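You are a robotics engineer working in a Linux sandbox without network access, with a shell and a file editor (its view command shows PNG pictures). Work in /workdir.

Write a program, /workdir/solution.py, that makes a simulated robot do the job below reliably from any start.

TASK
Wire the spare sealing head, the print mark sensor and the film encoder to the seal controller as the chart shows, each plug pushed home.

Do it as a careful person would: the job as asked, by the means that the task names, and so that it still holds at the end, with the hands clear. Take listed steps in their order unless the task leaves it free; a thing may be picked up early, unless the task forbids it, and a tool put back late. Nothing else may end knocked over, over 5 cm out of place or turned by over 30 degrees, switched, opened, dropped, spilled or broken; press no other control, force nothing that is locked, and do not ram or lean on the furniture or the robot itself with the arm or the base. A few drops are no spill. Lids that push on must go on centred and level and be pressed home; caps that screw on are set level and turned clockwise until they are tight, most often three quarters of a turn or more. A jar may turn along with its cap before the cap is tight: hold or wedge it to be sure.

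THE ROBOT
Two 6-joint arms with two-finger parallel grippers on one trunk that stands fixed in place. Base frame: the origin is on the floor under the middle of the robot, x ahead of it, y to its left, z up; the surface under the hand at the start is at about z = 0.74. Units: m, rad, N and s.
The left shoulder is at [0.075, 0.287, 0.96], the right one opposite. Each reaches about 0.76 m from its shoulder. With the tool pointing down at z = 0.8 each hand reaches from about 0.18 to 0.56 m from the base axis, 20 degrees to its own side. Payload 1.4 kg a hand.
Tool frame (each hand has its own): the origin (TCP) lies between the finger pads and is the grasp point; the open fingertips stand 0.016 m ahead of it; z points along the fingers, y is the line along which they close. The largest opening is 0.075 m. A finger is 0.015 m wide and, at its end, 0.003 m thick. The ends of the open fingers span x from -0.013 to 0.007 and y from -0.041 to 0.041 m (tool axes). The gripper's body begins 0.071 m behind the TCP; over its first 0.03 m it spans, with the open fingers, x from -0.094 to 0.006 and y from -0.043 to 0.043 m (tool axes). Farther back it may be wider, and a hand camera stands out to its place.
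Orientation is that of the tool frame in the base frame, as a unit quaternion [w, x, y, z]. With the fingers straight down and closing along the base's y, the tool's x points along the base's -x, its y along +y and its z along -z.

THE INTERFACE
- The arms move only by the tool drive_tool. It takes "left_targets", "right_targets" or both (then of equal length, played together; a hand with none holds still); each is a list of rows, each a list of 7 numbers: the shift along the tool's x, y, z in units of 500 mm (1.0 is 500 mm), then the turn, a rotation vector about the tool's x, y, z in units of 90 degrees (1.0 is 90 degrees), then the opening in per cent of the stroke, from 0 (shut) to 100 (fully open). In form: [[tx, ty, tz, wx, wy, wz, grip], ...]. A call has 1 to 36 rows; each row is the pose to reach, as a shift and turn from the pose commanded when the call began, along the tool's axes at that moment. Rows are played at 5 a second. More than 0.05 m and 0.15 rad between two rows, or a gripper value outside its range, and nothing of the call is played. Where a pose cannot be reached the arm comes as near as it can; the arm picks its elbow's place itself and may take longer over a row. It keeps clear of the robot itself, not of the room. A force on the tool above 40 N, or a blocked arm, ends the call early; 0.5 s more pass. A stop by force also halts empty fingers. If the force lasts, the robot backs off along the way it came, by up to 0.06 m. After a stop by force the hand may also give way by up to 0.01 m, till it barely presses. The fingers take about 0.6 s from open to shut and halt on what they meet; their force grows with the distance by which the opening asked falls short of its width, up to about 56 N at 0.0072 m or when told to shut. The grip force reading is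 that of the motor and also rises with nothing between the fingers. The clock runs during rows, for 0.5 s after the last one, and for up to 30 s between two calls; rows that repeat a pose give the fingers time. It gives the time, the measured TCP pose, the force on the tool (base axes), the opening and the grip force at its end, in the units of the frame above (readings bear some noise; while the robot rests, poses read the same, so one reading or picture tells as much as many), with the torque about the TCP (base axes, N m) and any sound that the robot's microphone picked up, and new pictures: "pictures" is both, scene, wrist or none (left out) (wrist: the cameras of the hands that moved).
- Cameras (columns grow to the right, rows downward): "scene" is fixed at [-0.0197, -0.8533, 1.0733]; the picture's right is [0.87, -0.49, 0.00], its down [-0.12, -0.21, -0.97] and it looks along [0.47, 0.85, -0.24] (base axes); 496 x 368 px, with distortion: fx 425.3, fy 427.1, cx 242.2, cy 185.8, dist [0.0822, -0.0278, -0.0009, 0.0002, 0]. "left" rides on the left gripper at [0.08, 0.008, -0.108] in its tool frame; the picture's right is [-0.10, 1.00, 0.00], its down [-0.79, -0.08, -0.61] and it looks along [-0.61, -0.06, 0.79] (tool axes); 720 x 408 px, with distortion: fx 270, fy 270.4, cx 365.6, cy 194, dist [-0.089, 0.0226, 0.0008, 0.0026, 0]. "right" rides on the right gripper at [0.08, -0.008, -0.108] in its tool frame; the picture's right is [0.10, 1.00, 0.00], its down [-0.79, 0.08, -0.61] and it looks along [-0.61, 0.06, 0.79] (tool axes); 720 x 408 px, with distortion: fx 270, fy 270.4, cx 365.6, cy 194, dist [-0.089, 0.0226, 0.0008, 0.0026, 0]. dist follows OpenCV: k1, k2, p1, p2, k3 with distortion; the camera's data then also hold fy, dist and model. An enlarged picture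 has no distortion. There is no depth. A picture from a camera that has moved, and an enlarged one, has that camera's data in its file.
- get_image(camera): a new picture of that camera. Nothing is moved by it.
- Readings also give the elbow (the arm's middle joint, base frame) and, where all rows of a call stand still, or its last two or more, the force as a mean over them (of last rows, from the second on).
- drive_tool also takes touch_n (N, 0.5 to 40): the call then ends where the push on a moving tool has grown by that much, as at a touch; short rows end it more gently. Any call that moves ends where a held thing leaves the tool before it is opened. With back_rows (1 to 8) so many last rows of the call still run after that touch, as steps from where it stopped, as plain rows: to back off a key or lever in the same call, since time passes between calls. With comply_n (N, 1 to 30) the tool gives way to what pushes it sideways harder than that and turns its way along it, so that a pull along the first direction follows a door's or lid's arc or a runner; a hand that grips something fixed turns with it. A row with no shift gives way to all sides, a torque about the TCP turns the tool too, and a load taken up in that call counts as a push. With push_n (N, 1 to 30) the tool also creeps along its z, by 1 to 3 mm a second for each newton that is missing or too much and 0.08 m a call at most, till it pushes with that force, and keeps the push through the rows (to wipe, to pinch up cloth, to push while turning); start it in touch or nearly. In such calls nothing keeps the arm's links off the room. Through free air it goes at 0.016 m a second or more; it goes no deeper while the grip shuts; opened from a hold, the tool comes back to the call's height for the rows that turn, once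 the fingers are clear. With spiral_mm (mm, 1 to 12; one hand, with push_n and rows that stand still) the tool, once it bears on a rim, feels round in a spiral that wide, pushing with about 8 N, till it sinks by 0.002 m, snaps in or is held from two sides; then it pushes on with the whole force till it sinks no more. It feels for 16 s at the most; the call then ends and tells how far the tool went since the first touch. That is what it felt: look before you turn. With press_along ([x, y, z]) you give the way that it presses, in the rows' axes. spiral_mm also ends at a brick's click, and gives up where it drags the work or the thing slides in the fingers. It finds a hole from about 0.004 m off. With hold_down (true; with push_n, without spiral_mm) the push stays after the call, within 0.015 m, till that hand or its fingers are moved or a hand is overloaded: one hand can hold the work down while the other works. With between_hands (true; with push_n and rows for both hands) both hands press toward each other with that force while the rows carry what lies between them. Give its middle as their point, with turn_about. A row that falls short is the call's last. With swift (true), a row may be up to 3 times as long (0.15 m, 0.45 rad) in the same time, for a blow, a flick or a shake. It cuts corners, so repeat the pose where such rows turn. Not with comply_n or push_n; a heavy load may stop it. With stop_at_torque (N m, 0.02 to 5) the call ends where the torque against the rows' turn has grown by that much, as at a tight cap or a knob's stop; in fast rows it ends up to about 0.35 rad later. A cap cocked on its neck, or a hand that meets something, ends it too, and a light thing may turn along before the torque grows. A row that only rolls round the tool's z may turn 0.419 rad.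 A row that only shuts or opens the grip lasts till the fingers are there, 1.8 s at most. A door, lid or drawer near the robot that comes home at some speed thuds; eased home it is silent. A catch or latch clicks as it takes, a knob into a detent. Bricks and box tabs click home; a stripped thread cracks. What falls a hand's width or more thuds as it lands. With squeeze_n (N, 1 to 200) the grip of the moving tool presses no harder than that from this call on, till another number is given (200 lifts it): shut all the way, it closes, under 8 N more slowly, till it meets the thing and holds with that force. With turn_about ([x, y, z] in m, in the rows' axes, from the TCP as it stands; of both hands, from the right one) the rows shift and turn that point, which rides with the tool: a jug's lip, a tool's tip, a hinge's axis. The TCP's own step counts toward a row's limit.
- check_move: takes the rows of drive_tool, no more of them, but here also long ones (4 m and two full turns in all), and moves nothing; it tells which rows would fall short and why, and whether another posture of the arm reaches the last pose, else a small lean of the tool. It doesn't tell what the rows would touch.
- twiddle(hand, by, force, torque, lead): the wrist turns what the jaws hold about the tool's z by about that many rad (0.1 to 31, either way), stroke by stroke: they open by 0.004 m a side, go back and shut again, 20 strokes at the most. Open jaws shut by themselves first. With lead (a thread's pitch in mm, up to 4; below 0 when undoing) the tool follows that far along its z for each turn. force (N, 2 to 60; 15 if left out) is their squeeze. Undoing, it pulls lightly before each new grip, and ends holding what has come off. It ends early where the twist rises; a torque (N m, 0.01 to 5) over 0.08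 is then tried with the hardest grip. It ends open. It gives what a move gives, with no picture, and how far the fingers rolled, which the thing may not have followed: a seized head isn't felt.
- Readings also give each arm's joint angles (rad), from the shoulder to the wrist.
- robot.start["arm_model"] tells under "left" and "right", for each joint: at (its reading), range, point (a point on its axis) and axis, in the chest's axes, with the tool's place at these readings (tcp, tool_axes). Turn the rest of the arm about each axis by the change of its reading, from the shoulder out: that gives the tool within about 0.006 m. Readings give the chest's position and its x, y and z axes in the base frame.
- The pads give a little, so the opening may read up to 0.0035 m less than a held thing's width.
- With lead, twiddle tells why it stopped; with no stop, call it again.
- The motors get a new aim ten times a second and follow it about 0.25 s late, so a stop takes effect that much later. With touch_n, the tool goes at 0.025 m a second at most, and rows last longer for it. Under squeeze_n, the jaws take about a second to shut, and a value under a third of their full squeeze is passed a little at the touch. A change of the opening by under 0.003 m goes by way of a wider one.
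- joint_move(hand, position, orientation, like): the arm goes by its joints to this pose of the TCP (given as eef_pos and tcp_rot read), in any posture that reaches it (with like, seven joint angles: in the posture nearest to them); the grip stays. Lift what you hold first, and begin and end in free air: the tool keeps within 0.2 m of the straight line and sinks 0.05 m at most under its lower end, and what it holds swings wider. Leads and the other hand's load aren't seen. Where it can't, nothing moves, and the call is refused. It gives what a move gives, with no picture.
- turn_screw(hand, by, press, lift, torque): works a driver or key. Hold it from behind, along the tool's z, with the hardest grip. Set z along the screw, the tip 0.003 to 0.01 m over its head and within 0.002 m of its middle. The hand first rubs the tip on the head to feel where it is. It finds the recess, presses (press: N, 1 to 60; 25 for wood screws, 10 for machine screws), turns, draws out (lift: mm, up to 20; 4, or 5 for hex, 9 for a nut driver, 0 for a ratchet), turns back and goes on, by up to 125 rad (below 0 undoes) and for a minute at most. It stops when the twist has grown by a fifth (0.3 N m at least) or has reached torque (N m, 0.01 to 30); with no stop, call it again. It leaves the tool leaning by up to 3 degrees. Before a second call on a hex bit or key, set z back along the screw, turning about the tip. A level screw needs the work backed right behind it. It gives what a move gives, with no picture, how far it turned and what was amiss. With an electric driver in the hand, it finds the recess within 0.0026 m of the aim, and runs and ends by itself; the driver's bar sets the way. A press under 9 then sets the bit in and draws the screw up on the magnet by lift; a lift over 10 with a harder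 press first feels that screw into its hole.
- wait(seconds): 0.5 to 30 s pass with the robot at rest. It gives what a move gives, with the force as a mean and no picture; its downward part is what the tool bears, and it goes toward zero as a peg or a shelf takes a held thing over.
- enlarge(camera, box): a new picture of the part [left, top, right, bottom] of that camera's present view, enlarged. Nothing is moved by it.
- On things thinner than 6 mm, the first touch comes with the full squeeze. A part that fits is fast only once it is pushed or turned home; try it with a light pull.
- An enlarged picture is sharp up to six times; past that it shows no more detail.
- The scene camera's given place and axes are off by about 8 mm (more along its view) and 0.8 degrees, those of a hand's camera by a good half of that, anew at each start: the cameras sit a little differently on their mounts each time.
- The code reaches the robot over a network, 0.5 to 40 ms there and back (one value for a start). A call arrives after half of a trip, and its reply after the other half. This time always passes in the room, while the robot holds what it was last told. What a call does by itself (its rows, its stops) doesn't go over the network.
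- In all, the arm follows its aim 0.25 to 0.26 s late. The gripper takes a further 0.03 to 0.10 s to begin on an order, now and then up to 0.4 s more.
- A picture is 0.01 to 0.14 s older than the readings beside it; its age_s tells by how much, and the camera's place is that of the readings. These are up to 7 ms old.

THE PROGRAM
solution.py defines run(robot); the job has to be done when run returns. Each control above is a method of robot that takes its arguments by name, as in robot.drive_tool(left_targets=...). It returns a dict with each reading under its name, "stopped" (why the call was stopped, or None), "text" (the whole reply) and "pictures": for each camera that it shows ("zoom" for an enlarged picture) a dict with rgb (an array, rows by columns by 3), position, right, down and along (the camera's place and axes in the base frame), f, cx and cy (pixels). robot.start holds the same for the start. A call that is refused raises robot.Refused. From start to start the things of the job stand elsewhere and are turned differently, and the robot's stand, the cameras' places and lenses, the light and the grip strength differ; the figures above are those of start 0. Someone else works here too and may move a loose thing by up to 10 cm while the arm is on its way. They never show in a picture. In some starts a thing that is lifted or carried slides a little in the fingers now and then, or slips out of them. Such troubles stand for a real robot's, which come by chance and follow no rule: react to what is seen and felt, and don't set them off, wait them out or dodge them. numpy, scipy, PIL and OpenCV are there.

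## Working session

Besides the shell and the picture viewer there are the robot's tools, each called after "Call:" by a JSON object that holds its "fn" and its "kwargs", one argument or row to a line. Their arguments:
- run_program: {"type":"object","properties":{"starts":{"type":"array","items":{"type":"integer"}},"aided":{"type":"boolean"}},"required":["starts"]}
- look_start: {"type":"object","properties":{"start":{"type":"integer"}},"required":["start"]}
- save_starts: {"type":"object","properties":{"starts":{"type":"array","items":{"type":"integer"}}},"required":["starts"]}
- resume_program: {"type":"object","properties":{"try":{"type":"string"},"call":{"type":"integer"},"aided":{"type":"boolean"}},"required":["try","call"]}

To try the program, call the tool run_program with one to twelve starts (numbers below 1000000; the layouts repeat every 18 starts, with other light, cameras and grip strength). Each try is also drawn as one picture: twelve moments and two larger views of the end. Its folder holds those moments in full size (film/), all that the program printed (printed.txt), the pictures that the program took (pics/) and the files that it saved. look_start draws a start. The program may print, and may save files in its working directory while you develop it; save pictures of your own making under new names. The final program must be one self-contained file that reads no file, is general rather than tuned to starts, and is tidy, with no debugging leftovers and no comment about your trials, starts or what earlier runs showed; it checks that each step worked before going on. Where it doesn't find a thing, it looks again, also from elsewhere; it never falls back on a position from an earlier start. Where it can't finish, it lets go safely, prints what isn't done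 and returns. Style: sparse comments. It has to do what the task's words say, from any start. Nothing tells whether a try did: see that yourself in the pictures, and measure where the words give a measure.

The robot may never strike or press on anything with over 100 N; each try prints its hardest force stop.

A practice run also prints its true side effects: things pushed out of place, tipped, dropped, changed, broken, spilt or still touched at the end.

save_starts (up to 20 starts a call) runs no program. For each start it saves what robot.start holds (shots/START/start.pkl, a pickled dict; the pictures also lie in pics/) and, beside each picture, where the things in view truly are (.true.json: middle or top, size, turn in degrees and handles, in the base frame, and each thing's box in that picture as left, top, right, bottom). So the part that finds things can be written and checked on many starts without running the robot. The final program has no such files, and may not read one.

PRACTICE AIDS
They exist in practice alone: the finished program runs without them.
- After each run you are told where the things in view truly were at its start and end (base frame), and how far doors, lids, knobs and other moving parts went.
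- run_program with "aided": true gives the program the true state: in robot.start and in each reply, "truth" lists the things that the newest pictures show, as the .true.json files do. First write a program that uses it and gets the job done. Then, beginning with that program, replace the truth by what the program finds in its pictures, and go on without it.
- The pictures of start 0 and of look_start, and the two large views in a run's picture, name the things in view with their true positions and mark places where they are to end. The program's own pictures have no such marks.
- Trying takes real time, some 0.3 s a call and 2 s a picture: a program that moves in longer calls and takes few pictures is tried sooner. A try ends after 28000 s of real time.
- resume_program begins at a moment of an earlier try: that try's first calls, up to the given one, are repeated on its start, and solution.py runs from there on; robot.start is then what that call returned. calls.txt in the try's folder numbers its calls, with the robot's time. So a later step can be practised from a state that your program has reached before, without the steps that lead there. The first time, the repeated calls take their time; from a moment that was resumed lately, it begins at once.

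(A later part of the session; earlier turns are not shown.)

```bash
cd /workdir/dev && wc -l s[0-9]_*.py d_log.py && cat s8_job.py && cat d_log.py
```

```text
   80 s0_geom.py
   89 s1_shot.py
   96 s2_rig.py
   46 s3_kin.py
   70 s4_fingers.py
  162 s5_plug.py
  226 s6_hand.py
  119 s7_grip.py
  410 s8_job.py
   41 d_log.py
 1339 total


# ---------------------------------------------------------------- the job

SIDES = {"green": 1, "red": 1, "yellow": -1, "blue": -1}
SOCKETS = ([(colour, DEVICES["controller"]["sockets"][colour]) for colour in SIDES] +
           [(colour, DEVICES[name]["sockets"][colour])
            for colour, name in zip(SIDES, ("head", "head", "sensor", "encoder"))])
# Places of a hand in the rig's frame: x, y to its own side, z, and the tilt in degrees.
VIEWS = ((-0.21, 0.23, 0.225, 8), (-0.12, 0.11, 0.15, 3), (-0.14, 0.4, 0.15, 3))
ASIDE = (-0.19, 0.56, 0.19, 10)
STIFFNESS = np.array([80, 80, 80, 12, 12, 12])


class Job:
    def __init__(self, robot):
        self.estimate = Estimate()
        self.hands = {hand.side: hand for hand in (Hand(robot, name, self.estimate) for name in HANDS)}
        self.seated, self.plugs, self.overviews = self.estimate.seated, [], {}
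        self.tries, self.pinched, self.drawn_out = Counter(), set(), set()
        self.busy = self.hands[1]

    def in_rig(self, point):
        return apply(inv(self.estimate.rig()), point)

    def outward(self, plug):
        return SIDES[plug.colour] * self.in_rig(middle(plug))[1]

    def lying(self, colour, back, y, yaw):
        """The pose of a plug on the table, by its middle in the rig's frame."""
        length, _, height, _ = PLUGS[colour]
        return self.estimate.rig() @ flat(-back, y, (height / 2 - SOCKET_Z) * MM, yaw) @ pose((length / 2 * MM, 0, 0))

    # ------------------------------------------------------------ finding things

    def prepare(self, hand):
        """Finds the camera's place on the hand, its colour cast, and the rig."""
        wides, zooms, mount = [hand.robot.start["pictures"][hand.name]], [], None
        for x, y, z, tilt in ((0.36, 0.17, 0.98, -8), (0.377, 0.13, 0.937, 35), (0.33, 0.06, 0.93, 30),
                              (0.35, 0.22, 0.95, 40), (0.3, 0.15, 0.92, 20)):
            hand.go(pose((x, y * hand.side, z), leaning(tilt * DEG)))
            wides.append(hand.robot.get_image(camera=hand.name)["pictures"][hand.name])
            if mount is None:
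                zooms.append(hand.robot.enlarge(camera=hand.name, box=[245, 100, 485, 236])["pictures"]["zoom"])
            if len(wides) == 2:
                table = np.median(wides[-1]["rgb"][30:150, 120:600], (0, 1)) + 1
                hand.gains = table.mean() / table
                continue
            if mount is None:
                brightest = [Shot(dict(shots[-1], rgb=np.max([s["rgb"] for s in shots], 0))) for shots in (wides, zooms)]
                mount = find_mount(*brightest, hand.given, hand.width)
            if mount is not None:
                hand.mount = mount
                wide = hand.shot(wides[-1])
                if hand.seek_rig(wide):
                    hand.sight_rig([wide, hand.zoom(wide, apply(hand.rig_seen(), (0, 0.1 * hand.side, 0)), 2)])
                    return True
        return False

    def retire(self, hand, view=VIEWS[0]):
        x, y, z, tilt = view
        for lower in (0, 0.015, 0.03, 0.045, 0.06):
            target = self.estimate.rig() @ pose((x, y * hand.side, z - lower), leaning(tilt * DEG))
            if hand.reading_for(target)[2] > 2 * DEG:
                break
        if np.linalg.norm(target[:3, 3] - hand.tool()[:3, 3]) > 0.03:
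            hand.go(target)

    def survey(self):
        """Finds the loose plugs, from further places while some are missing."""
        wanted = {colour: 2 - sum(c == colour for c, _ in self.seated) for colour in COLOURS}
        sightings = []
        for view in VIEWS:
            for hand in self.hands.values():
                self.retire(hand, view)
                shot = hand.look()
                hand.sight_rig([shot])
                if view == VIEWS[0]:
                    self.overviews[hand] = shot
                sightings += [(likeness - 0.3 * np.linalg.norm(T[:3, 3] - shot.camera[:3, 3]), likeness, Plug(colour, T, shot))
                              for colour in COLOURS if wanted[colour]
                              for likeness, T in lying_plugs(shot, colour, self.estimate.rig())]
                self.retire(hand)
            self.plugs, doubtful = [], False
            for _, likeness, plug in sorted(sightings, key=lambda sighting: -sighting[0]):
                alike = [other for other in self.plugs if other.colour == plug.colour]
                if len(alike) < wanted[plug.colour] and all(np.linalg.norm(middle(other) - middle(plug)) > 0.03 for other in alike):
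                    self.plugs.append(plug)
                    doubtful |= likeness < 0.6
            log("survey", " ".join("%s(%d,%d,%d)" % (p.colour[0], *(self.in_rig(middle(p))[:2] * [-1e3, 1e3]), heading(p.pose) / DEG) for p in self.plugs), "doubt" * int(doubtful))
            if len(self.plugs) == sum(wanted.values()) and not doubtful:
                return

    def look_closely(self, hand, plug):
        wide = hand.look()
        hand.sight_rig([wide])
        found = [Plug(plug.colour, T, wide) for _, T in lying_plugs(wide, plug.colour, self.estimate.rig())]
        found = sorted((p for p in found if np.linalg.norm(middle(p) - middle(plug)) < 0.12),
                       key=lambda p: np.linalg.norm(middle(p) - middle(plug)))
        for guess in [p.pose for p in found[:1]] + [plug.pose]:
            seen, agreed = fit_plug(wide, plug.colour, inv(wide.camera) @ guess, (5, 5, 3, 4, 4, 6))
            if agreed > 0.3:
                close = hand.zoom(wide, apply(seen, (-0.016, 0, 0)), 4)
                seen, agreed = fit_plug(close, plug.colour, seen, (5, 5, 5, 4, 4, 6))
            log("  close %.2f" % agreed, len(found), fmt(inv(plug.pose) @ wide.camera @ seen))
            if agreed > 0.35:
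                T, half = wide.camera @ seen, PLUGS[plug.colour][0] / 2 * MM
                return Plug(plug.colour, flat(*apply(T, (-half, 0, 0)), heading(T)) @ pose((half, 0, 0)), wide)
        raise Setback("the plug is not where it was seen")

    def sight_held(self, hand, spread=(1, 0.5, 1, 0.6, 2, 0.6)):
        """Measures the held plug and the faces in the same pictures; tells whether the faces were seen."""
        wide = hand.look()
        close = hand.zoom(wide, apply(hand.held, (-0.005, 0, 0.003)), 3)
        seen, agreed = fit_plug(close, hand.colour, hand.held, spread)
        if agreed < 0.4:
            seen, agreed = max((seen, agreed), fit_plug(close, hand.colour, seen, (5, 1.5, 4, 3, 12, 3)), key=lambda fit: fit[1])
        if agreed < 0.25:
            raise Setback("the plug is not seen in the fingers")
        log("    held %.2f" % agreed, fmt(inv(hand.held) @ seen), end="")
        hand.held = seen
        return hand.sight_rig([wide, close])

    # ------------------------------------------------------------ taking and laying down

    def plan(self, plug, goals, upright, hand):
        def allowed(grip):
            return (grip.upright or not upright) and (grip.high or plug.colour not in self.pinched)
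        return best_grip(hand, plug, self.plugs, fixed_boxes(self.seated), goals, allowed)

    def choose_hand(self, plug, goals, upright):
        """The cost, grip and hand for a plug: the hand of the lead's side unless the other does much better."""
        own, other = self.hands[SIDES[plug.colour]], self.hands[-SIDES[plug.colour]]
        cost, grip = self.plan(plug, goals, upright, own)
        if cost > 1.2:
            other_cost, other_grip = self.plan(plug, goals, upright, other)
            if other_cost + 0.6 < cost:
                return other_cost, other_grip, other
        return cost, grip, own

    def pick(self, plug, goals, upright):
        _, grip, hand = self.choose_hand(plug, goals, upright)
        self.busy = hand
        if hand.side != SIDES[plug.colour] or self.outward(plug) < 0:
            self.retire(self.hands[-hand.side], ASIDE)
        for look in range(4):
            if grip is None:
                raise Setback("there is no room to take the plug")
            hand.opening, aimed, before = grip.opening, plug.pose @ grip.tool, plug
            hand.go(raised(aimed, 0.09), raised(aimed, 0.03))
            plug = self.look_closely(hand, plug)
            if look == 0 or np.linalg.norm(plug.pose[:3, 3] - before.pose[:3, 3]) > 0.012:
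                cost, grip = self.plan(plug, goals, upright, hand)
                log("  grip %.1f" % cost, hand.name, desc(grip))
            if grip is not None:
                shift, turn = np.split(untwist(inv(aimed) @ plug.pose @ grip.tool), 2)
                if np.linalg.norm(shift) < 0.02 and np.linalg.norm(turn) < 20 * DEG:
                    break
            hand.go(raised(aimed, 0.09))
        else:
            raise Setback("the plug does not lie still")
        tool, hand.opening = plug.pose @ grip.tool, grip.opening
        hand.go(raised(tool, 0.025), tool, step=0.012)
        miss = tool[:3, 3] - hand.tool()[:3, 3]
        log("  down miss", (miss * 1e3).round(1))
        if np.linalg.norm(miss) > 0.0025:
            hand.correct(tool)
        hand.set_fingers(0)
        spare = hand.width - PLUGS[plug.colour][1] * MM
        log("  width %.1f" % (spare * 1e3))
        self.pinched.discard(plug.colour)
        if spare > 0.0012:
            self.pinched.add(plug.colour)
        if not -0.0045 < spare <= 0.0012:
            hand.set_fingers(grip.opening)
            raise Setback("the fingers did not close on the plug alone")
        hand.colour, hand.held = plug.colour, inv(grip.square @ hand.camera_on_tool())
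        self.withdraw(hand)
        lifted = raised(hand.tool(), 0.045)
        hand.go(lifted, self.backed_off(lifted))
        return hand

    def backed_off(self, tool):
        """The pose moved far enough from the faces for turning."""
        return pose(self.estimate.rig()[:3, 0] * min(0, -0.085 - self.in_rig(tool[:3, 3])[0])) @ tool

    def let_go(self, hand):
        hand.set_fingers(min(hand.width + 0.013, STROKE))
        hand.held = None
        hand.go(raised(hand.tool(), 0.09))

    def lay(self, hand, goals):
        tool = best_goal(hand, hand.hold(), goals)[1] @ hand.hold()
        lowest = apply(tool, gripper_points(round(hand.width, 3)))[:, 2].min()
        tool = raised(tool, max(0.001, TABLE + 0.002 - lowest))
        hand.go(raised(tool, 0.04), raised(tool, 0.01), tool, step=0.03)
        self.let_go(hand)

    def free_places(self, colour, T):
        """Uncluttered places near a plug where it is easy to take, as (cost, pose)."""
        shot = self.overviews[self.hands[SIDES[colour]]]
        mask, (x, y, _) = leads_in(shot), self.in_rig(T[:3, 3])
        patch = np.array(list(product(np.linspace(-0.04, 0.012, 9), np.linspace(-0.03, 0.03, 13), [0])))
        places = []
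        for back, step, turn in product((0.08, 0.11, 0.14, 0.17), (-0.08, -0.04, 0, 0.04, 0.08), range(-90, 91, 30)):
            yaw = wrap(heading(T) + turn * DEG)
            place = self.lying(colour, back, np.clip(y + step, -0.52, 0.52), yaw)
            if clearance(self.in_rig(apply(place, patch)), fixed_boxes(self.seated)) > 0.012:
                places.append((10 * np.hypot(x + back, step) + abs(turn) / 120 + shortfall(-abs(yaw), -60 * DEG, 40 * DEG) +
                               10 * crowding(shot, mask, apply(place, patch)), place))
        return places

    def shift(self, plug, goals):
        self.lay(self.pick(plug, goals, upright=False), goals)

    def draw_out(self, plug):
        """Pulls a lead by its outer plug out from under the wired ones, so that the two cannot interlock."""
        side = SIDES[plug.colour]
        beside = [p for p in self.plugs if SIDES[p.colour] == side and p.colour != plug.colour]
        other = max(beside, key=self.outward, default=plug)
        lane = 0.085 if self.in_rig(middle(plug))[0] > self.in_rig(middle(other))[0] else 0.16
        if self.outward(other) > 0.45:
            lane = 0.085 if self.in_rig(middle(other))[0] < -0.12 else 0.16
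        self.shift(plug, [(abs(yaw - 70) / 40, self.lying(plug.colour, lane, side * 0.535, side * yaw * DEG))
                          for yaw in (70, 90, 110, 130)])
        self.drawn_out.add(plug.colour)

    # ------------------------------------------------------------ plugging in

    def tool_for(self, hand, y, depth):
        """The tool's pose with the held plug's pins that deep in the socket."""
        return self.estimate.socket(y) @ pose((depth - PLUGS[hand.colour][3] * MM, 0, 0)) @ hand.hold()

    def tip(self, hand, y=0):
        """Where the pins' tip is in a socket's frame: its depth, and how far it is off sideways and upward."""
        return apply(inv(self.estimate.socket(y)) @ hand.camera() @ hand.held, (PLUGS[hand.colour][3] * MM, 0, 0))

    def sight_tip(self, hand, y):
        agreed = self.sight_held(hand)
        if not agreed:
            raise Setback("the socket is not seen")
        log(" rig", agreed, "tip", (self.tip(hand, y) * 1e3).round(1), (rotvec((inv(self.estimate.socket(y)) @ hand.camera() @ hand.held)[:3, :3]) / DEG).round(1))
        return self.tip(hand, y)

    def check_hold(self, hand, y):
        """The fingers must let the plug go home, and the camera must stay off the table."""
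        tool = self.tool_for(hand, y, PLUGS[hand.colour][3] * MM)
        points = apply(tool, gripper_points(round(hand.width, 3)))
        room = clearance(self.in_rig(points), fixed_boxes(self.seated))
        log("  hold", fmt(hand.hold() @ pose(turn=leaning(30 * DEG).T)), "room %.1f" % (room * 1e3))
        if room < 0.0015 or hand.hold()[2, 3] > 0.0225 or hand.reading_for(tool)[2] < 3 * DEG:
            raise Setback("the plug sits badly in the fingers")

    def line_up(self, hand, y, aside):
        """Brings the pins before their holes; the joints stick and slip, so each aim takes a few nudges."""
        def there(tip, within):
            return -0.007 < tip[0] and np.linalg.norm((tip - aside)[1:]) < within

        for _ in range(5):
            for gap in (0.006, 0.004, 0.004, 0.0035, 0.0035):
                hand.correct(pose(self.estimate.rig()[:3, :3] @ aside) @ self.tool_for(hand, y, -gap))
                if there(self.tip(hand, y), 0.0007):
                    break
            if there(self.sight_tip(hand, y), 0.001):
                break

    def press(self, hand, line, forces, ahead=0.001):
        """Pushes along the sockets' axis through the reading `line`.

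        The joints are soft, so each is commanded ahead by what its share of the force bends it.
        """
        way = self.estimate.rig()[:3, 0]
        q = hand.chain.solve(pose(way * ((hand.read[:3, 3] - line[:3, 3]) @ way + ahead)) @ line, hand.q)[0]
        T, points, axes = hand.chain.forward(q)
        bend = np.cross(axes, (T @ inv(hand.hold()))[:3, 3] - points) @ way / STIFFNESS
        hand.follow([hand.chain.forward(q + force * bend)[0] for force in forces], turn=0.06, rest=0)
        log("    press", forces, "tip %.1f" % (self.tip(hand)[0] * 1e3), "snap" * hand.snapped)
        if hand.width < PLUGS[hand.colour][1] * MM - 0.005:
            raise Setback("the plug left the fingers")

    def push_home(self, hand, y):
        pins, line = PLUGS[hand.colour][3] * MM, hand.reading_for(self.tool_for(hand, y, 0))[0]
        hand.snapped = False
        hand.follow([pose(self.estimate.rig()[:3, 0] * (0.003 - self.tip(hand)[0])) @ hand.command], rest=0)
        for force in (3.5, 6, 9):
            self.press(hand, line, [force])
        if self.tip(hand)[0] < 0.004:
            return False
        for force in (20, 24, 28):
            self.press(hand, line, [12, force, force, force, 0])
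            short = pins - self.sight_tip(hand, y)[0]
            if short < 0.0035 and hand.snapped or short < 0.002 and force > 20:
                return True
            if short > 0.008:
                break
        return False

    def withdraw(self, hand):
        """Draws the held plug straight back until its pins are clear of the faces."""
        line = hand.read
        for force in (0, 5, 10, 15):
            if self.tip(hand)[0] > -0.003:
                self.press(hand, line, [-force], ahead=-0.012)

    def plug_in(self, hand, y):
        self.sight_held(hand, (3, 1.5, 3, 3, 7, 3))
        self.check_hold(hand, y)
        before = self.tool_for(hand, y, -0.015)
        hand.go(self.backed_off(raised(before, 0.03)), raised(before, 0.005), before)
        for aside in np.array([(0, 0, 0), (0, 0.4, 0.6), (0, -0.5, -0.5)]) * MM:
            self.sight_tip(hand, y)
            self.check_hold(hand, y)
            self.line_up(hand, y, aside)
            if self.push_home(hand, y):
                self.seated.append((hand.colour, y))
                return self.let_go(hand)
            hand.follow([hand.read], rest=0)
            self.withdraw(hand)
            hand.go(self.tool_for(hand, y, -0.015))
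        raise Setback("the plug does not go in")

    def connect(self, plug, y):
        goals = [(0, self.estimate.socket(y))]
        if self.choose_hand(plug, goals, upright=True)[0] > 5:
            return self.shift(plug, self.free_places(plug.colour, plug.pose))
        self.plug_in(self.pick(plug, goals, upright=True), y)

    def recover(self, hand):
        """Lays down what the hand holds, and lifts it clear."""
        try:
            if hand.held is not None and hand.width > 0.004:
                self.withdraw(hand)
                hand.go(self.backed_off(hand.tool()))
                self.lay(hand, self.free_places(hand.colour, hand.camera() @ hand.held))
        except Setback:
            pass
        if hand.held is not None:
            hand.set_fingers(min(hand.width + 0.013, STROKE))
            hand.held = None
        if hand.tool()[2, 3] < TABLE + 0.1:
            hand.follow([raised(hand.read, TABLE + 0.11 - hand.tool()[2, 3])])

    # ------------------------------------------------------------ the order of work

    def attempt(self, method, plug, *arguments):
        log("STEP", method.__name__, plug.colour, arguments, "t=%d" % self.hands[1].robot.t)
        self.tries[(plug.colour, *arguments)] += 1
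        try:
            method(plug, *arguments)
        except Setback as setback:
            print(f"The {plug.colour} lead: {setback}.")
            self.recover(self.busy)
        self.retire(self.busy)

    def steps(self, side):
        """What is left to do for the two leads of a side, in its order."""
        ends = {colour: sorted((p for p in self.plugs if p.colour == colour), key=self.outward)
                for colour in SIDES if SIDES[colour] == side}
        outer = sorted((plugs[-1] for plugs in ends.values() if plugs), key=self.outward, reverse=True)
        if any(SIDES[colour] != side for colour, _ in self.seated):
            yield from ((self.draw_out, plug) for plug in outer
                        if plug.colour not in self.drawn_out | set(dict(self.seated)) and -0.1 < self.outward(plug) < 0.49)
        inner = [(ends[colour][0], y) for colour, y in SOCKETS[:4] if ends.get(colour) and (colour, y) not in self.seated]
        yield from ((self.connect, *step) for step in sorted(inner, key=lambda step: -self.in_rig(middle(step[0]))[0]))
        yield from ((self.connect, ends[colour][-1], y) for colour, y in SOCKETS[4:]
                    if ends.get(colour) and (colour, y) not in self.seated)

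    def next_step(self):
        steps = [*self.steps(1), *self.steps(-1)]
        return next((step for limit in (3, 6) for step in steps if self.tries[(step[1].colour, *step[2:])] < limit), None)

    def inspect(self):
        """Looks at every socket anew; gives the plugs that sit in theirs but are not home."""
        unfinished = []
        for side, places in ((1, (295, 225)), (1, (105, 35)), (-1, (-35, -105)), (-1, (-212, -314.7))):
            hand = self.hands[side]
            self.retire(self.hands[-side])
            hand.go(self.estimate.socket(np.mean(places)) @ pose((-0.03, 0, 0.1), leaning(25 * DEG)))
            wide = hand.look()
            for colour, y in (socket for socket in SOCKETS if socket[1] in places):
                close = hand.zoom(wide, apply(hand.rig_seen(), (-0.01, y * MM, 0.005)), 3)
                n = hand.sight_rig([wide, close])
                home = inv(hand.camera()) @ self.estimate.socket(y)
                seen, agreed = fit_plug(close, colour, home, (5, 0.7, 0.7, 2, 2, 2))
                short = -(inv(home) @ seen)[0, 3]
                log("inspect", colour, y, n, "%.2f" % agreed, fmt(inv(home) @ seen))
                if (colour, y) in self.seated:
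                    self.seated.remove((colour, y))
                if agreed > 0.3 and short < 0.003:
                    self.seated.append((colour, y))
                elif agreed > 0.3:
                    unfinished.append((Plug(colour, hand.camera() @ seen, wide), y))
        return unfinished

    def work(self):
        if not all(self.prepare(hand) for hand in self.hands.values()):
            return
        for _ in range(3):
            while len(self.seated) < len(SOCKETS):
                self.survey()
                step = self.next_step()
                if step is None:
                    break
                self.attempt(*step)
            for plug, y in self.inspect():
                self.attempt(self.connect, plug, y)
            if len(self.seated) == len(SOCKETS):
                break
        for hand in self.hands.values():
            self.retire(hand)


# ---- dev only
import pickle, time
np.set_printoptions(precision=4, suppress=True, linewidth=170)
LOG = []
class Spy:
    def __init__(s, robot):
        s.r = robot; s.start = robot.start; s.Refused = robot.Refused; LOG.append(("start", {}, robot.start)); s.t = 0
    def __getattr__(s, name):
        f = getattr(s.r, name)
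        def call(**k):
            o = f(**k); LOG.append((name, k, dict(o, pictures={c: {a: b for a, b in p.items() if a != "rgb"} for c, p in o.get("pictures", {}).items()}))); s.t = o.get("time", s.t)
            return o
        return call
def keep(tag, *things): LOG.append(("keep:" + tag, {}, things))
def dump(): pickle.dump(LOG, open("log.pkl", "wb"))
def fmt(T): 
    x = untwist(T); return "%s mm %s deg" % (np.round(x[:3] * 1e3, 1), np.round(x[3:] / DEG, 1))
import io
OUT = io.StringIO()
def log(*a, **k): print("#%d" % (len(LOG) - 1), *a, **k, file=OUT)
def desc(g):
    if g is None: return None
    R=g.tool[:3,:3]@np.diag([-1.,1,-1]); y,l,t=Rotation.from_matrix(R).as_euler('ZXY',degrees=True); return 'y%d l%d t%d %s%2d'%(round(y),round(l),round(-t),'H' if g.high else ' ',g.opening*1e3)
_print = print
def print(*a, **k):
    _print(*a, **k)
    if "file" not in k:
        _print("!!", *a, **k, file=OUT)
        if OUT.getvalue().count("!!") == CAP: raise Enough()
CAP = 4
class Enough(Exception): pass
def run(robot):
    robot = Spy(robot); job = Job(robot); t = time.time()
    try:
        job.work()
    except Enough: pass
    finally:
        _print("seated", len(job.seated), "steps", sum(job.tries.values()), "t %d real %d" % (robot.t, time.time() - t))
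        open("trace.txt", "w").write(OUT.getvalue()); dump()
```

```bash
cd /workdir/dev && cat s6_hand.py s7_grip.py
```

```text
# ---------------------------------------------------------------- a hand and what is known of its errors

# A hand's errors: joint offsets, give under the arm's weight, the camera's turn, and slack that changes with motion.
SLACK = 0.22 * DEG
ERROR_SPREAD = np.r_[np.array([1.5, 1.5, 1.5, 3.5, 3.5, 3.5, 0.15, 0.15, 0.5, 0.4, 0.4, 0.4]) * DEG, [SLACK] * 6]
LOOSE = np.diag([0.02 ** 2] * 3 + [0.1 ** 2] * 3)
STROKE = 0.075


class Setback(Exception):
    """A step did not work out."""


class Estimate:
    """A Kalman filter of the rig's place (x, y, yaw) and both hands' errors."""

    def __init__(self):
        self.x = np.r_[0.5, 0, 0, np.zeros(36)]
        self.P = np.diag(np.r_[0.1, 0.15, 0.3, ERROR_SPREAD, ERROR_SPREAD] ** 2)
        self.seated = []

    def rig(self, x=None):
        x = self.x if x is None else x
        return flat(x[0], x[1], TABLE + SOCKET_Z * MM, x[2])

    def socket(self, y):
        return self.rig() @ pose((0, y * MM, 0))

    def forget_slack(self, part, kept):
        keep = np.ones(len(self.x))
        keep[part.stop - 6:part.stop] = kept
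        self.x, self.P = self.x * keep, self.P * np.outer(keep, keep) + np.diag((1 - keep ** 2) * SLACK ** 2)

    def update(self, predict, information, evidence):
        """Takes in a measurement of predict(x) in information form."""
        x, before = self.x.copy(), np.linalg.inv(self.P)
        for _ in range(3):
            y, J = jacobian(predict, x)
            H = before + J.T @ information @ J
            x = x + np.linalg.solve(H, J.T @ (evidence - information @ y) - before @ (x - self.x))
        self.x, self.P = x, np.linalg.inv(H)


class Hand:
    def __init__(self, robot, name, estimate):
        self.robot, self.name, self.estimate = robot, name, estimate
        self.side = 1 if name == "left" else -1
        self.part = slice(3, 21) if name == "left" else slice(21, 39)
        start = robot.start
        self.chain = Chain(start["arm_model"][name], pose(start["chest position"]))
        self.q = self.chain.at
        self.note(start)
        self.given = self.mount = inv(self.read) @ Shot(start["pictures"][name]).read
        self.command, self.opening, self.gains = self.read, STROKE, 1.0
        self.colour, self.held, self.snapped = None, None, False

    def note(self, reply):
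        w, x, y, z = reply[self.name + "_tcp_rot"]
        self.read = pose(reply[self.name + "_eef_pos"], Rotation.from_quat([x, y, z, w]).as_matrix())
        q = np.array(reply[self.name + "_joint angles"])[JOINTS]
        self.estimate.forget_slack(self.part, np.exp(-np.abs(q - self.q) / 0.15))
        self.q, self.width = q, reply[self.name + "_width"]

    def bend(self, q, x=None, slack=1.0):
        """What turns a pose as read at these joint angles into the true one."""
        e = (self.estimate.x if x is None else x)[self.part]
        extra = e[:6] + slack * e[12:]
        extra[1:4] += e[6:9] * self.chain.loads(q)[1:4]
        return self.chain.forward(q + extra)[0] @ inv(self.chain.forward(q)[0])

    def tool(self, x=None):
        return self.bend(self.q, x) @ self.read

    def camera_on_tool(self, x=None):
        return pose(turn=rot((self.estimate.x if x is None else x)[self.part][9:12])) @ self.mount

    def camera(self, x=None):
        return self.tool(x) @ self.camera_on_tool(x)

    def hold(self):
        """The tool's pose in the frame of the plug that it holds."""
        return inv(self.camera_on_tool() @ self.held)

    def reading_for(self, target):
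        """The reading at which the tool is truly at the target, the joint angles there and their room."""
        q, wanted = self.q, target
        for _ in range(2):
            q, room = self.chain.solve(wanted, q)
            if room < -0.9:
                break
            wanted = inv(self.bend(q, slack=np.exp(-np.abs(q - self.q) / 0.15))) @ target
        return wanted, q, room

    # ------------------------------------------------------------ moving

    def drive(self, rows, **options):
        reply = self.robot.drive_tool(**{self.name + "_targets": [[float(v) for v in row] for row in rows]}, **options)
        self.note(reply)
        self.snapped |= "snap" in str(reply.get("heard"))
        return reply

    def row(self, target):
        shift, turn = np.split(untwist(inv(self.command) @ target), 2)
        return [*(shift / 0.5), *(turn / (np.pi / 2)), 100 * self.opening / STROKE]

    def follow(self, poses, step=0.04, turn=0.12, rest=1, **options):
        """Commands the tool along straight lines through poses given as readings; tells what stopped it."""
        path, last = [], self.command
        for target in poses:
            change = untwist(inv(last) @ target)
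            count = int(max(np.linalg.norm(change[:3]) / step, np.linalg.norm(change[3:]) / turn)) + 1
            path += [last @ twist(change * k / count) for k in range(1, count + 1)]
            last = target
        path += [last] * rest
        for first in range(0, len(path), 24):
            piece = path[first:first + 24]
            reply = self.drive([self.row(T) for T in piece], **options)
            shift, turn = np.split(untwist(inv(self.read) @ piece[-1]), 2)
            short = "out of reach" in reply["text"] and (np.linalg.norm(shift) > 0.006 or np.linalg.norm(turn) > 0.03)
            trouble = reply["stopped"] or ("the place is out of reach" if short else None)
            self.command = self.read if trouble else piece[-1]
            if trouble:
                log("   trouble", [l for l in reply["text"].split("\n") if "reach" in l or "stopped" in l])
                break
        return trouble

    def go(self, *targets, **options):
        """Goes through true poses, turning the way that the joints allow."""
        path, q, place = [], self.q, self.command[:3, 3]
        for target in targets:
            wanted, goal, room = self.reading_for(target)
            shares = np.linspace(0, 1, int(np.abs(goal - q).max() / 0.5) + 2)[1:-1] if room > -0.9 else []
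            path += [pose(place + s * (wanted[:3, 3] - place), self.chain.forward(q + s * (goal - q))[0][:3, :3])
                     for s in shares] + [wanted]
            q, place = goal, wanted[:3, 3]
        trouble = self.follow(path, **options)
        if trouble:
            raise Setback(trouble)

    def correct(self, target):
        """Moves the command by what is missing to a true pose nearby."""
        self.follow([self.command @ inv(self.read) @ self.reading_for(target)[0]], rest=0)

    def set_fingers(self, opening):
        self.opening = opening
        self.follow([self.command], rest=3)

    # ------------------------------------------------------------ looking

    def shot(self, picture):
        shot = Shot(picture, self.gains)
        shot.camera = self.camera()
        parts = [apply(inv(self.mount), part) for part in gripper_parts(self.width)]
        plugs = [(colour, inv(shot.camera) @ self.estimate.socket(y)) for colour, y in self.estimate.seated]
        plugs += [(self.colour, self.held)] * (self.held is not None)
        shot.hidden = cover(shot, parts + [apply(T, box_corners(*plug_box(colour))) for colour, T in plugs], 4)
        return shot

    def look(self):
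        picture = self.robot.get_image(camera=self.name)["pictures"][self.name]
        self.read = Shot(picture).read @ inv(self.given)
        return self.shot(picture)

    def zoom(self, wide, point, times):
        """An enlarged picture round a point given in the camera's axes."""
        size = wide.size / times
        corner = np.clip(wide.pixels(np.asarray(point)) - size / 2, 0, wide.size - size)
        box = [int(round(v)) for v in (*corner, *(corner + size))]
        return self.shot(self.robot.enlarge(camera=self.name, box=box)["pictures"]["zoom"])

    def rig_seen(self, x=None):
        return inv(self.camera(x)) @ self.estimate.rig(x)

    def fit_rig(self, shots, guess, prior, reaches, used=True):
        def measure(x, reach):
            T = guess @ twist(x)
            found = [shot.find_edges(apply(T, FACE_POINTS), FACE_WAYS @ T[:3, :3].T, FACE_STEPS, reach, FACE_LEAST)
                     for shot in shots]

            def residuals(x):
                points = apply(guess @ twist(x), FACE_POINTS)
                return np.hstack([np.sum((s.pixels(points) - f[0]) * f[1], 1) for s, f in zip(shots, found)])
            return residuals, np.hstack([np.minimum(f[2] / 0.2, 1) * used for f in found])

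        x, covariance, misses = fit_edges(measure, prior, reaches)
        return x, covariance, np.sum(np.abs(misses) < 0.6), np.sum(np.isfinite(misses))

    def sight_rig(self, shots, guess=None, doubt=1.0):
        """Corrects the estimate by the socket faces in the pictures; tells how many edge points agreed."""
        self.estimate.forget_slack(self.part, 0.9)
        if guess is None:
            guess = self.rig_seen()
            J = jacobian(lambda x: untwist(inv(guess) @ self.rig_seen(x)), self.estimate.x)[1]
            prior = doubt ** 2 * (J @ self.estimate.P @ J.T + np.diag([3e-4 ** 2] * 3 + [1e-3 ** 2] * 3))
        else:
            prior = LOOSE
        best = None
        for reaches in ((3, 2, 2), (7, 5, 3, 2, 2), (12, 9, 6, 4, 3, 2, 2)):
            fit = self.fit_rig(shots, guess, prior, reaches)
            best = fit if best is None or fit[2] > best[2] else best
            if best[2] > 0.85 * best[3]:
                break
        x, covariance, agreed, found = best
        if agreed < max(40, 0.62 * found):
            return 0
        H = np.linalg.inv(covariance)
        self.estimate.update(lambda x: untwist(inv(guess) @ self.rig_seen(x)), H - np.linalg.inv(prior), H @ x)
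        for shot in shots:
            shot.camera = self.camera()
        return agreed

    def seek_rig(self, wide):
        """Finds the rig without a close guess."""
        seen = inv(self.camera())
        matches = [match_face(wide, "controller", seen @ flat(x, 0, TABLE + SOCKET_Z * MM, yaw), 90, 35)
                   for x in 0.25 + 0.19 * 1.05 ** np.arange(14) for yaw in np.arange(-18, 19, 3) * DEG]
        fits = []
        for _, guess in sorted(matches, key=lambda m: -m[0])[:5]:
            for half in (0.15, 0.25, 0.4):
                x, _, agreed, _ = self.fit_rig([wide], guess, LOOSE, (4, 3, 2), np.abs(FACE_POINTS[:, 1]) < half)
                guess = guess @ twist(x)
            fits.append((agreed, guess))
        agreed, guess = max(fits, key=lambda fit: fit[0])
        return agreed > 250 and self.sight_rig([wide], guess) > 0


# ---------------------------------------------------------------- choosing a grip

Plug = namedtuple("Plug", "colour pose shot")
# tool: the tool's pose in the frame of the lying plug; square: the same once the fingers have squared the plug.
Grip = namedtuple("Grip", "cost tool square opening high upright")


def middle(plug):
    return apply(plug.pose, (-PLUGS[plug.colour][0] / 2 * MM, 0, 0))


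@lru_cache
def grips(colour):
    """The ways to take a lying plug, the plainest first; upright ones are fit for plugging in."""
    _, width, height, _ = np.array(PLUGS[colour]) * MM
    tips = np.vstack([on_finger([(x, t, 0) for x in (-6, 6) for t in (0, 3.1)], side, width) for side in (-1, 1)])

    def placed(R, gap):
        corners = tips @ R.T
        return pose((-0.018 - corners[:, 0].mean(), -corners[:, 1].mean(), gap - height / 2 - corners[:, 2].min()), R)

    found = []
    for flip, tilt, lean, yaw, high, spare in product((0, 180), (30, 10), (0, -9, 9, -18, 18, -27, 27),
                                                      (0, -12, 12, -24, 24), (False, True), (16, 10)):
        step = abs(width * np.sin(lean * DEG))
        if step + 0.005 * high > 0.0085:
            continue
        gap = 0.0016 + 0.005 * high
        tool = placed(rot((0, 0, (flip + yaw) * DEG)) @ rot((lean * DEG, 0, 0)) @ leaning(tilt * DEG), gap)
        square = placed(rot((0, 0, flip * DEG)) @ leaning(tilt * DEG), gap + step / 2)
        opening = width / np.cos(yaw * DEG) + 0.013 * abs(np.tan(yaw * DEG)) + spare * MM
        cost = (step / 0.0045) ** 2 + (yaw / 20) ** 2 + 0.9 * high + (16 - spare + 30 - tilt) / 30 + flip / 300
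        found.append(Grip(cost, tool, square, opening, high, flip == 0 and tilt == 30))
    return sorted(found, key=lambda grip: grip.cost)


@lru_cache
def gripper_points(opening):
    """Points all over the gripper and its camera, in the tool's frame."""
    parts = gripper_parts(opening) + [box_corners((0.05, -0.032, -0.135), (0.105, 0.032, -0.088))]
    points = np.vstack([(s * part[:, None] + (1 - s) * part[None]).reshape(-1, 3) for part in parts for s in (0.17, 0.33, 0.5)])
    return np.unique(points.round(4), axis=0)


def fixed_boxes(seated):
    """The devices, the chart and the seated plugs as lowest and highest corners in the rig's frame."""
    boxes = [((90, -400, -40), (300, 400, 400))]
    for device in DEVICES.values():
        y, half = device["y"], device["half"]
        boxes += [((0, y - half, -40), (120, y + half, 38)), ((6, y - half + 5, -40), (120, y + half - 5, device["top"]))]
    boxes += [((-60, y - PLUGS[colour][1] / 2, -40), (0, y + PLUGS[colour][1] / 2, 9)) for colour, y in seated]
    return np.array(boxes) * MM


def clearance(points, boxes):
    """The least distance of points from boxes, negative inside."""
    beyond = np.maximum(boxes[:, :1] - points, points - boxes[:, 1:])
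    return (np.linalg.norm(np.maximum(beyond, 0), axis=2) + np.minimum(beyond.max(2), 0)).min()


def shortfall(value, enough, unit_step):
    return max(0.0, (enough - value) / unit_step) ** 2


def leads_in(shot):
    return (np.max([tint(shot.image, colour) for colour in COLOURS], 0) > 0.2).astype(np.float32)


def crowding(shot, mask, points):
    """The share of places on the table at which the mask shows a lead."""
    points = np.c_[points[:, :2], np.full(len(points), points[:, 2].min())]
    at = shot.pixels(apply(inv(shot.camera), points))
    return np.mean(shot.sample(at, mask) * shot.inside(at))


def reach_cost(hand, tool):
    return shortfall(hand.reading_for(tool)[2], 12 * DEG, 4 * DEG)


def best_goal(hand, tool_on_plug, goals, bound=np.inf):
    """The cheapest of (cost, pose of the plug) when the arm's reach is counted."""
    best = bound, None
    for cost, goal in sorted(goals, key=lambda goal: goal[0]):
        if cost >= best[0]:
            break
        best = min(best, (cost + reach_cost(hand, goal @ tool_on_plug), goal), key=lambda goal: goal[0])
    return best


def best_grip(hand, plug, others, boxes, goals, allowed):
    """The cheapest allowed grip that is clear of things, within reach, and can bring the plug to a goal."""
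    to_rig, shot = inv(hand.estimate.rig()), plug.shot
    low, high = plug_box(plug.colour)
    own = cover(shot, [apply(inv(shot.camera) @ plug.pose, box_corners(low - 1.5 * MM, high + 1.5 * MM))], 1)
    mask = leads_in(shot) * (1 - own)
    near = [other for other in others if 0.01 < np.linalg.norm(middle(other) - middle(plug)) < 0.09]
    best, onward = (12.0, None), {}
    for grip in filter(allowed, grips(plug.colour)):
        if grip.cost >= best[0]:
            break
        tool = plug.pose @ grip.tool
        points = apply(tool, gripper_points(round(grip.opening, 3)))
        cost = grip.cost + shortfall(clearance(apply(to_rig, points), boxes), 0.008, 0.003)
        for other in near:
            cost += shortfall(clearance(apply(inv(other.pose), points), np.array([plug_box(other.colour)])), 0.003, 0.003)
        if not grip.high:
            swept = [(x, side * y, 0.016) for x in np.linspace(-0.008, 0.009, 6) for side in (-1, 1)
                     for y in np.linspace(high[1] + 0.002, grip.opening / 2 + 0.004, 6)]
            cost += min(15 * crowding(shot, mask, apply(tool, swept)), 4)
        if cost < best[0]:
            key = grip.square[:3, :3].round(2).tobytes()
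            if key not in onward:
                onward[key] = best_goal(hand, grip.square, goals, best[0])[0]
            cost += onward[key]
        if cost < best[0]:
            best = min(best, (cost + reach_cost(hand, tool), grip), key=lambda choice: choice[0])
    return best
```

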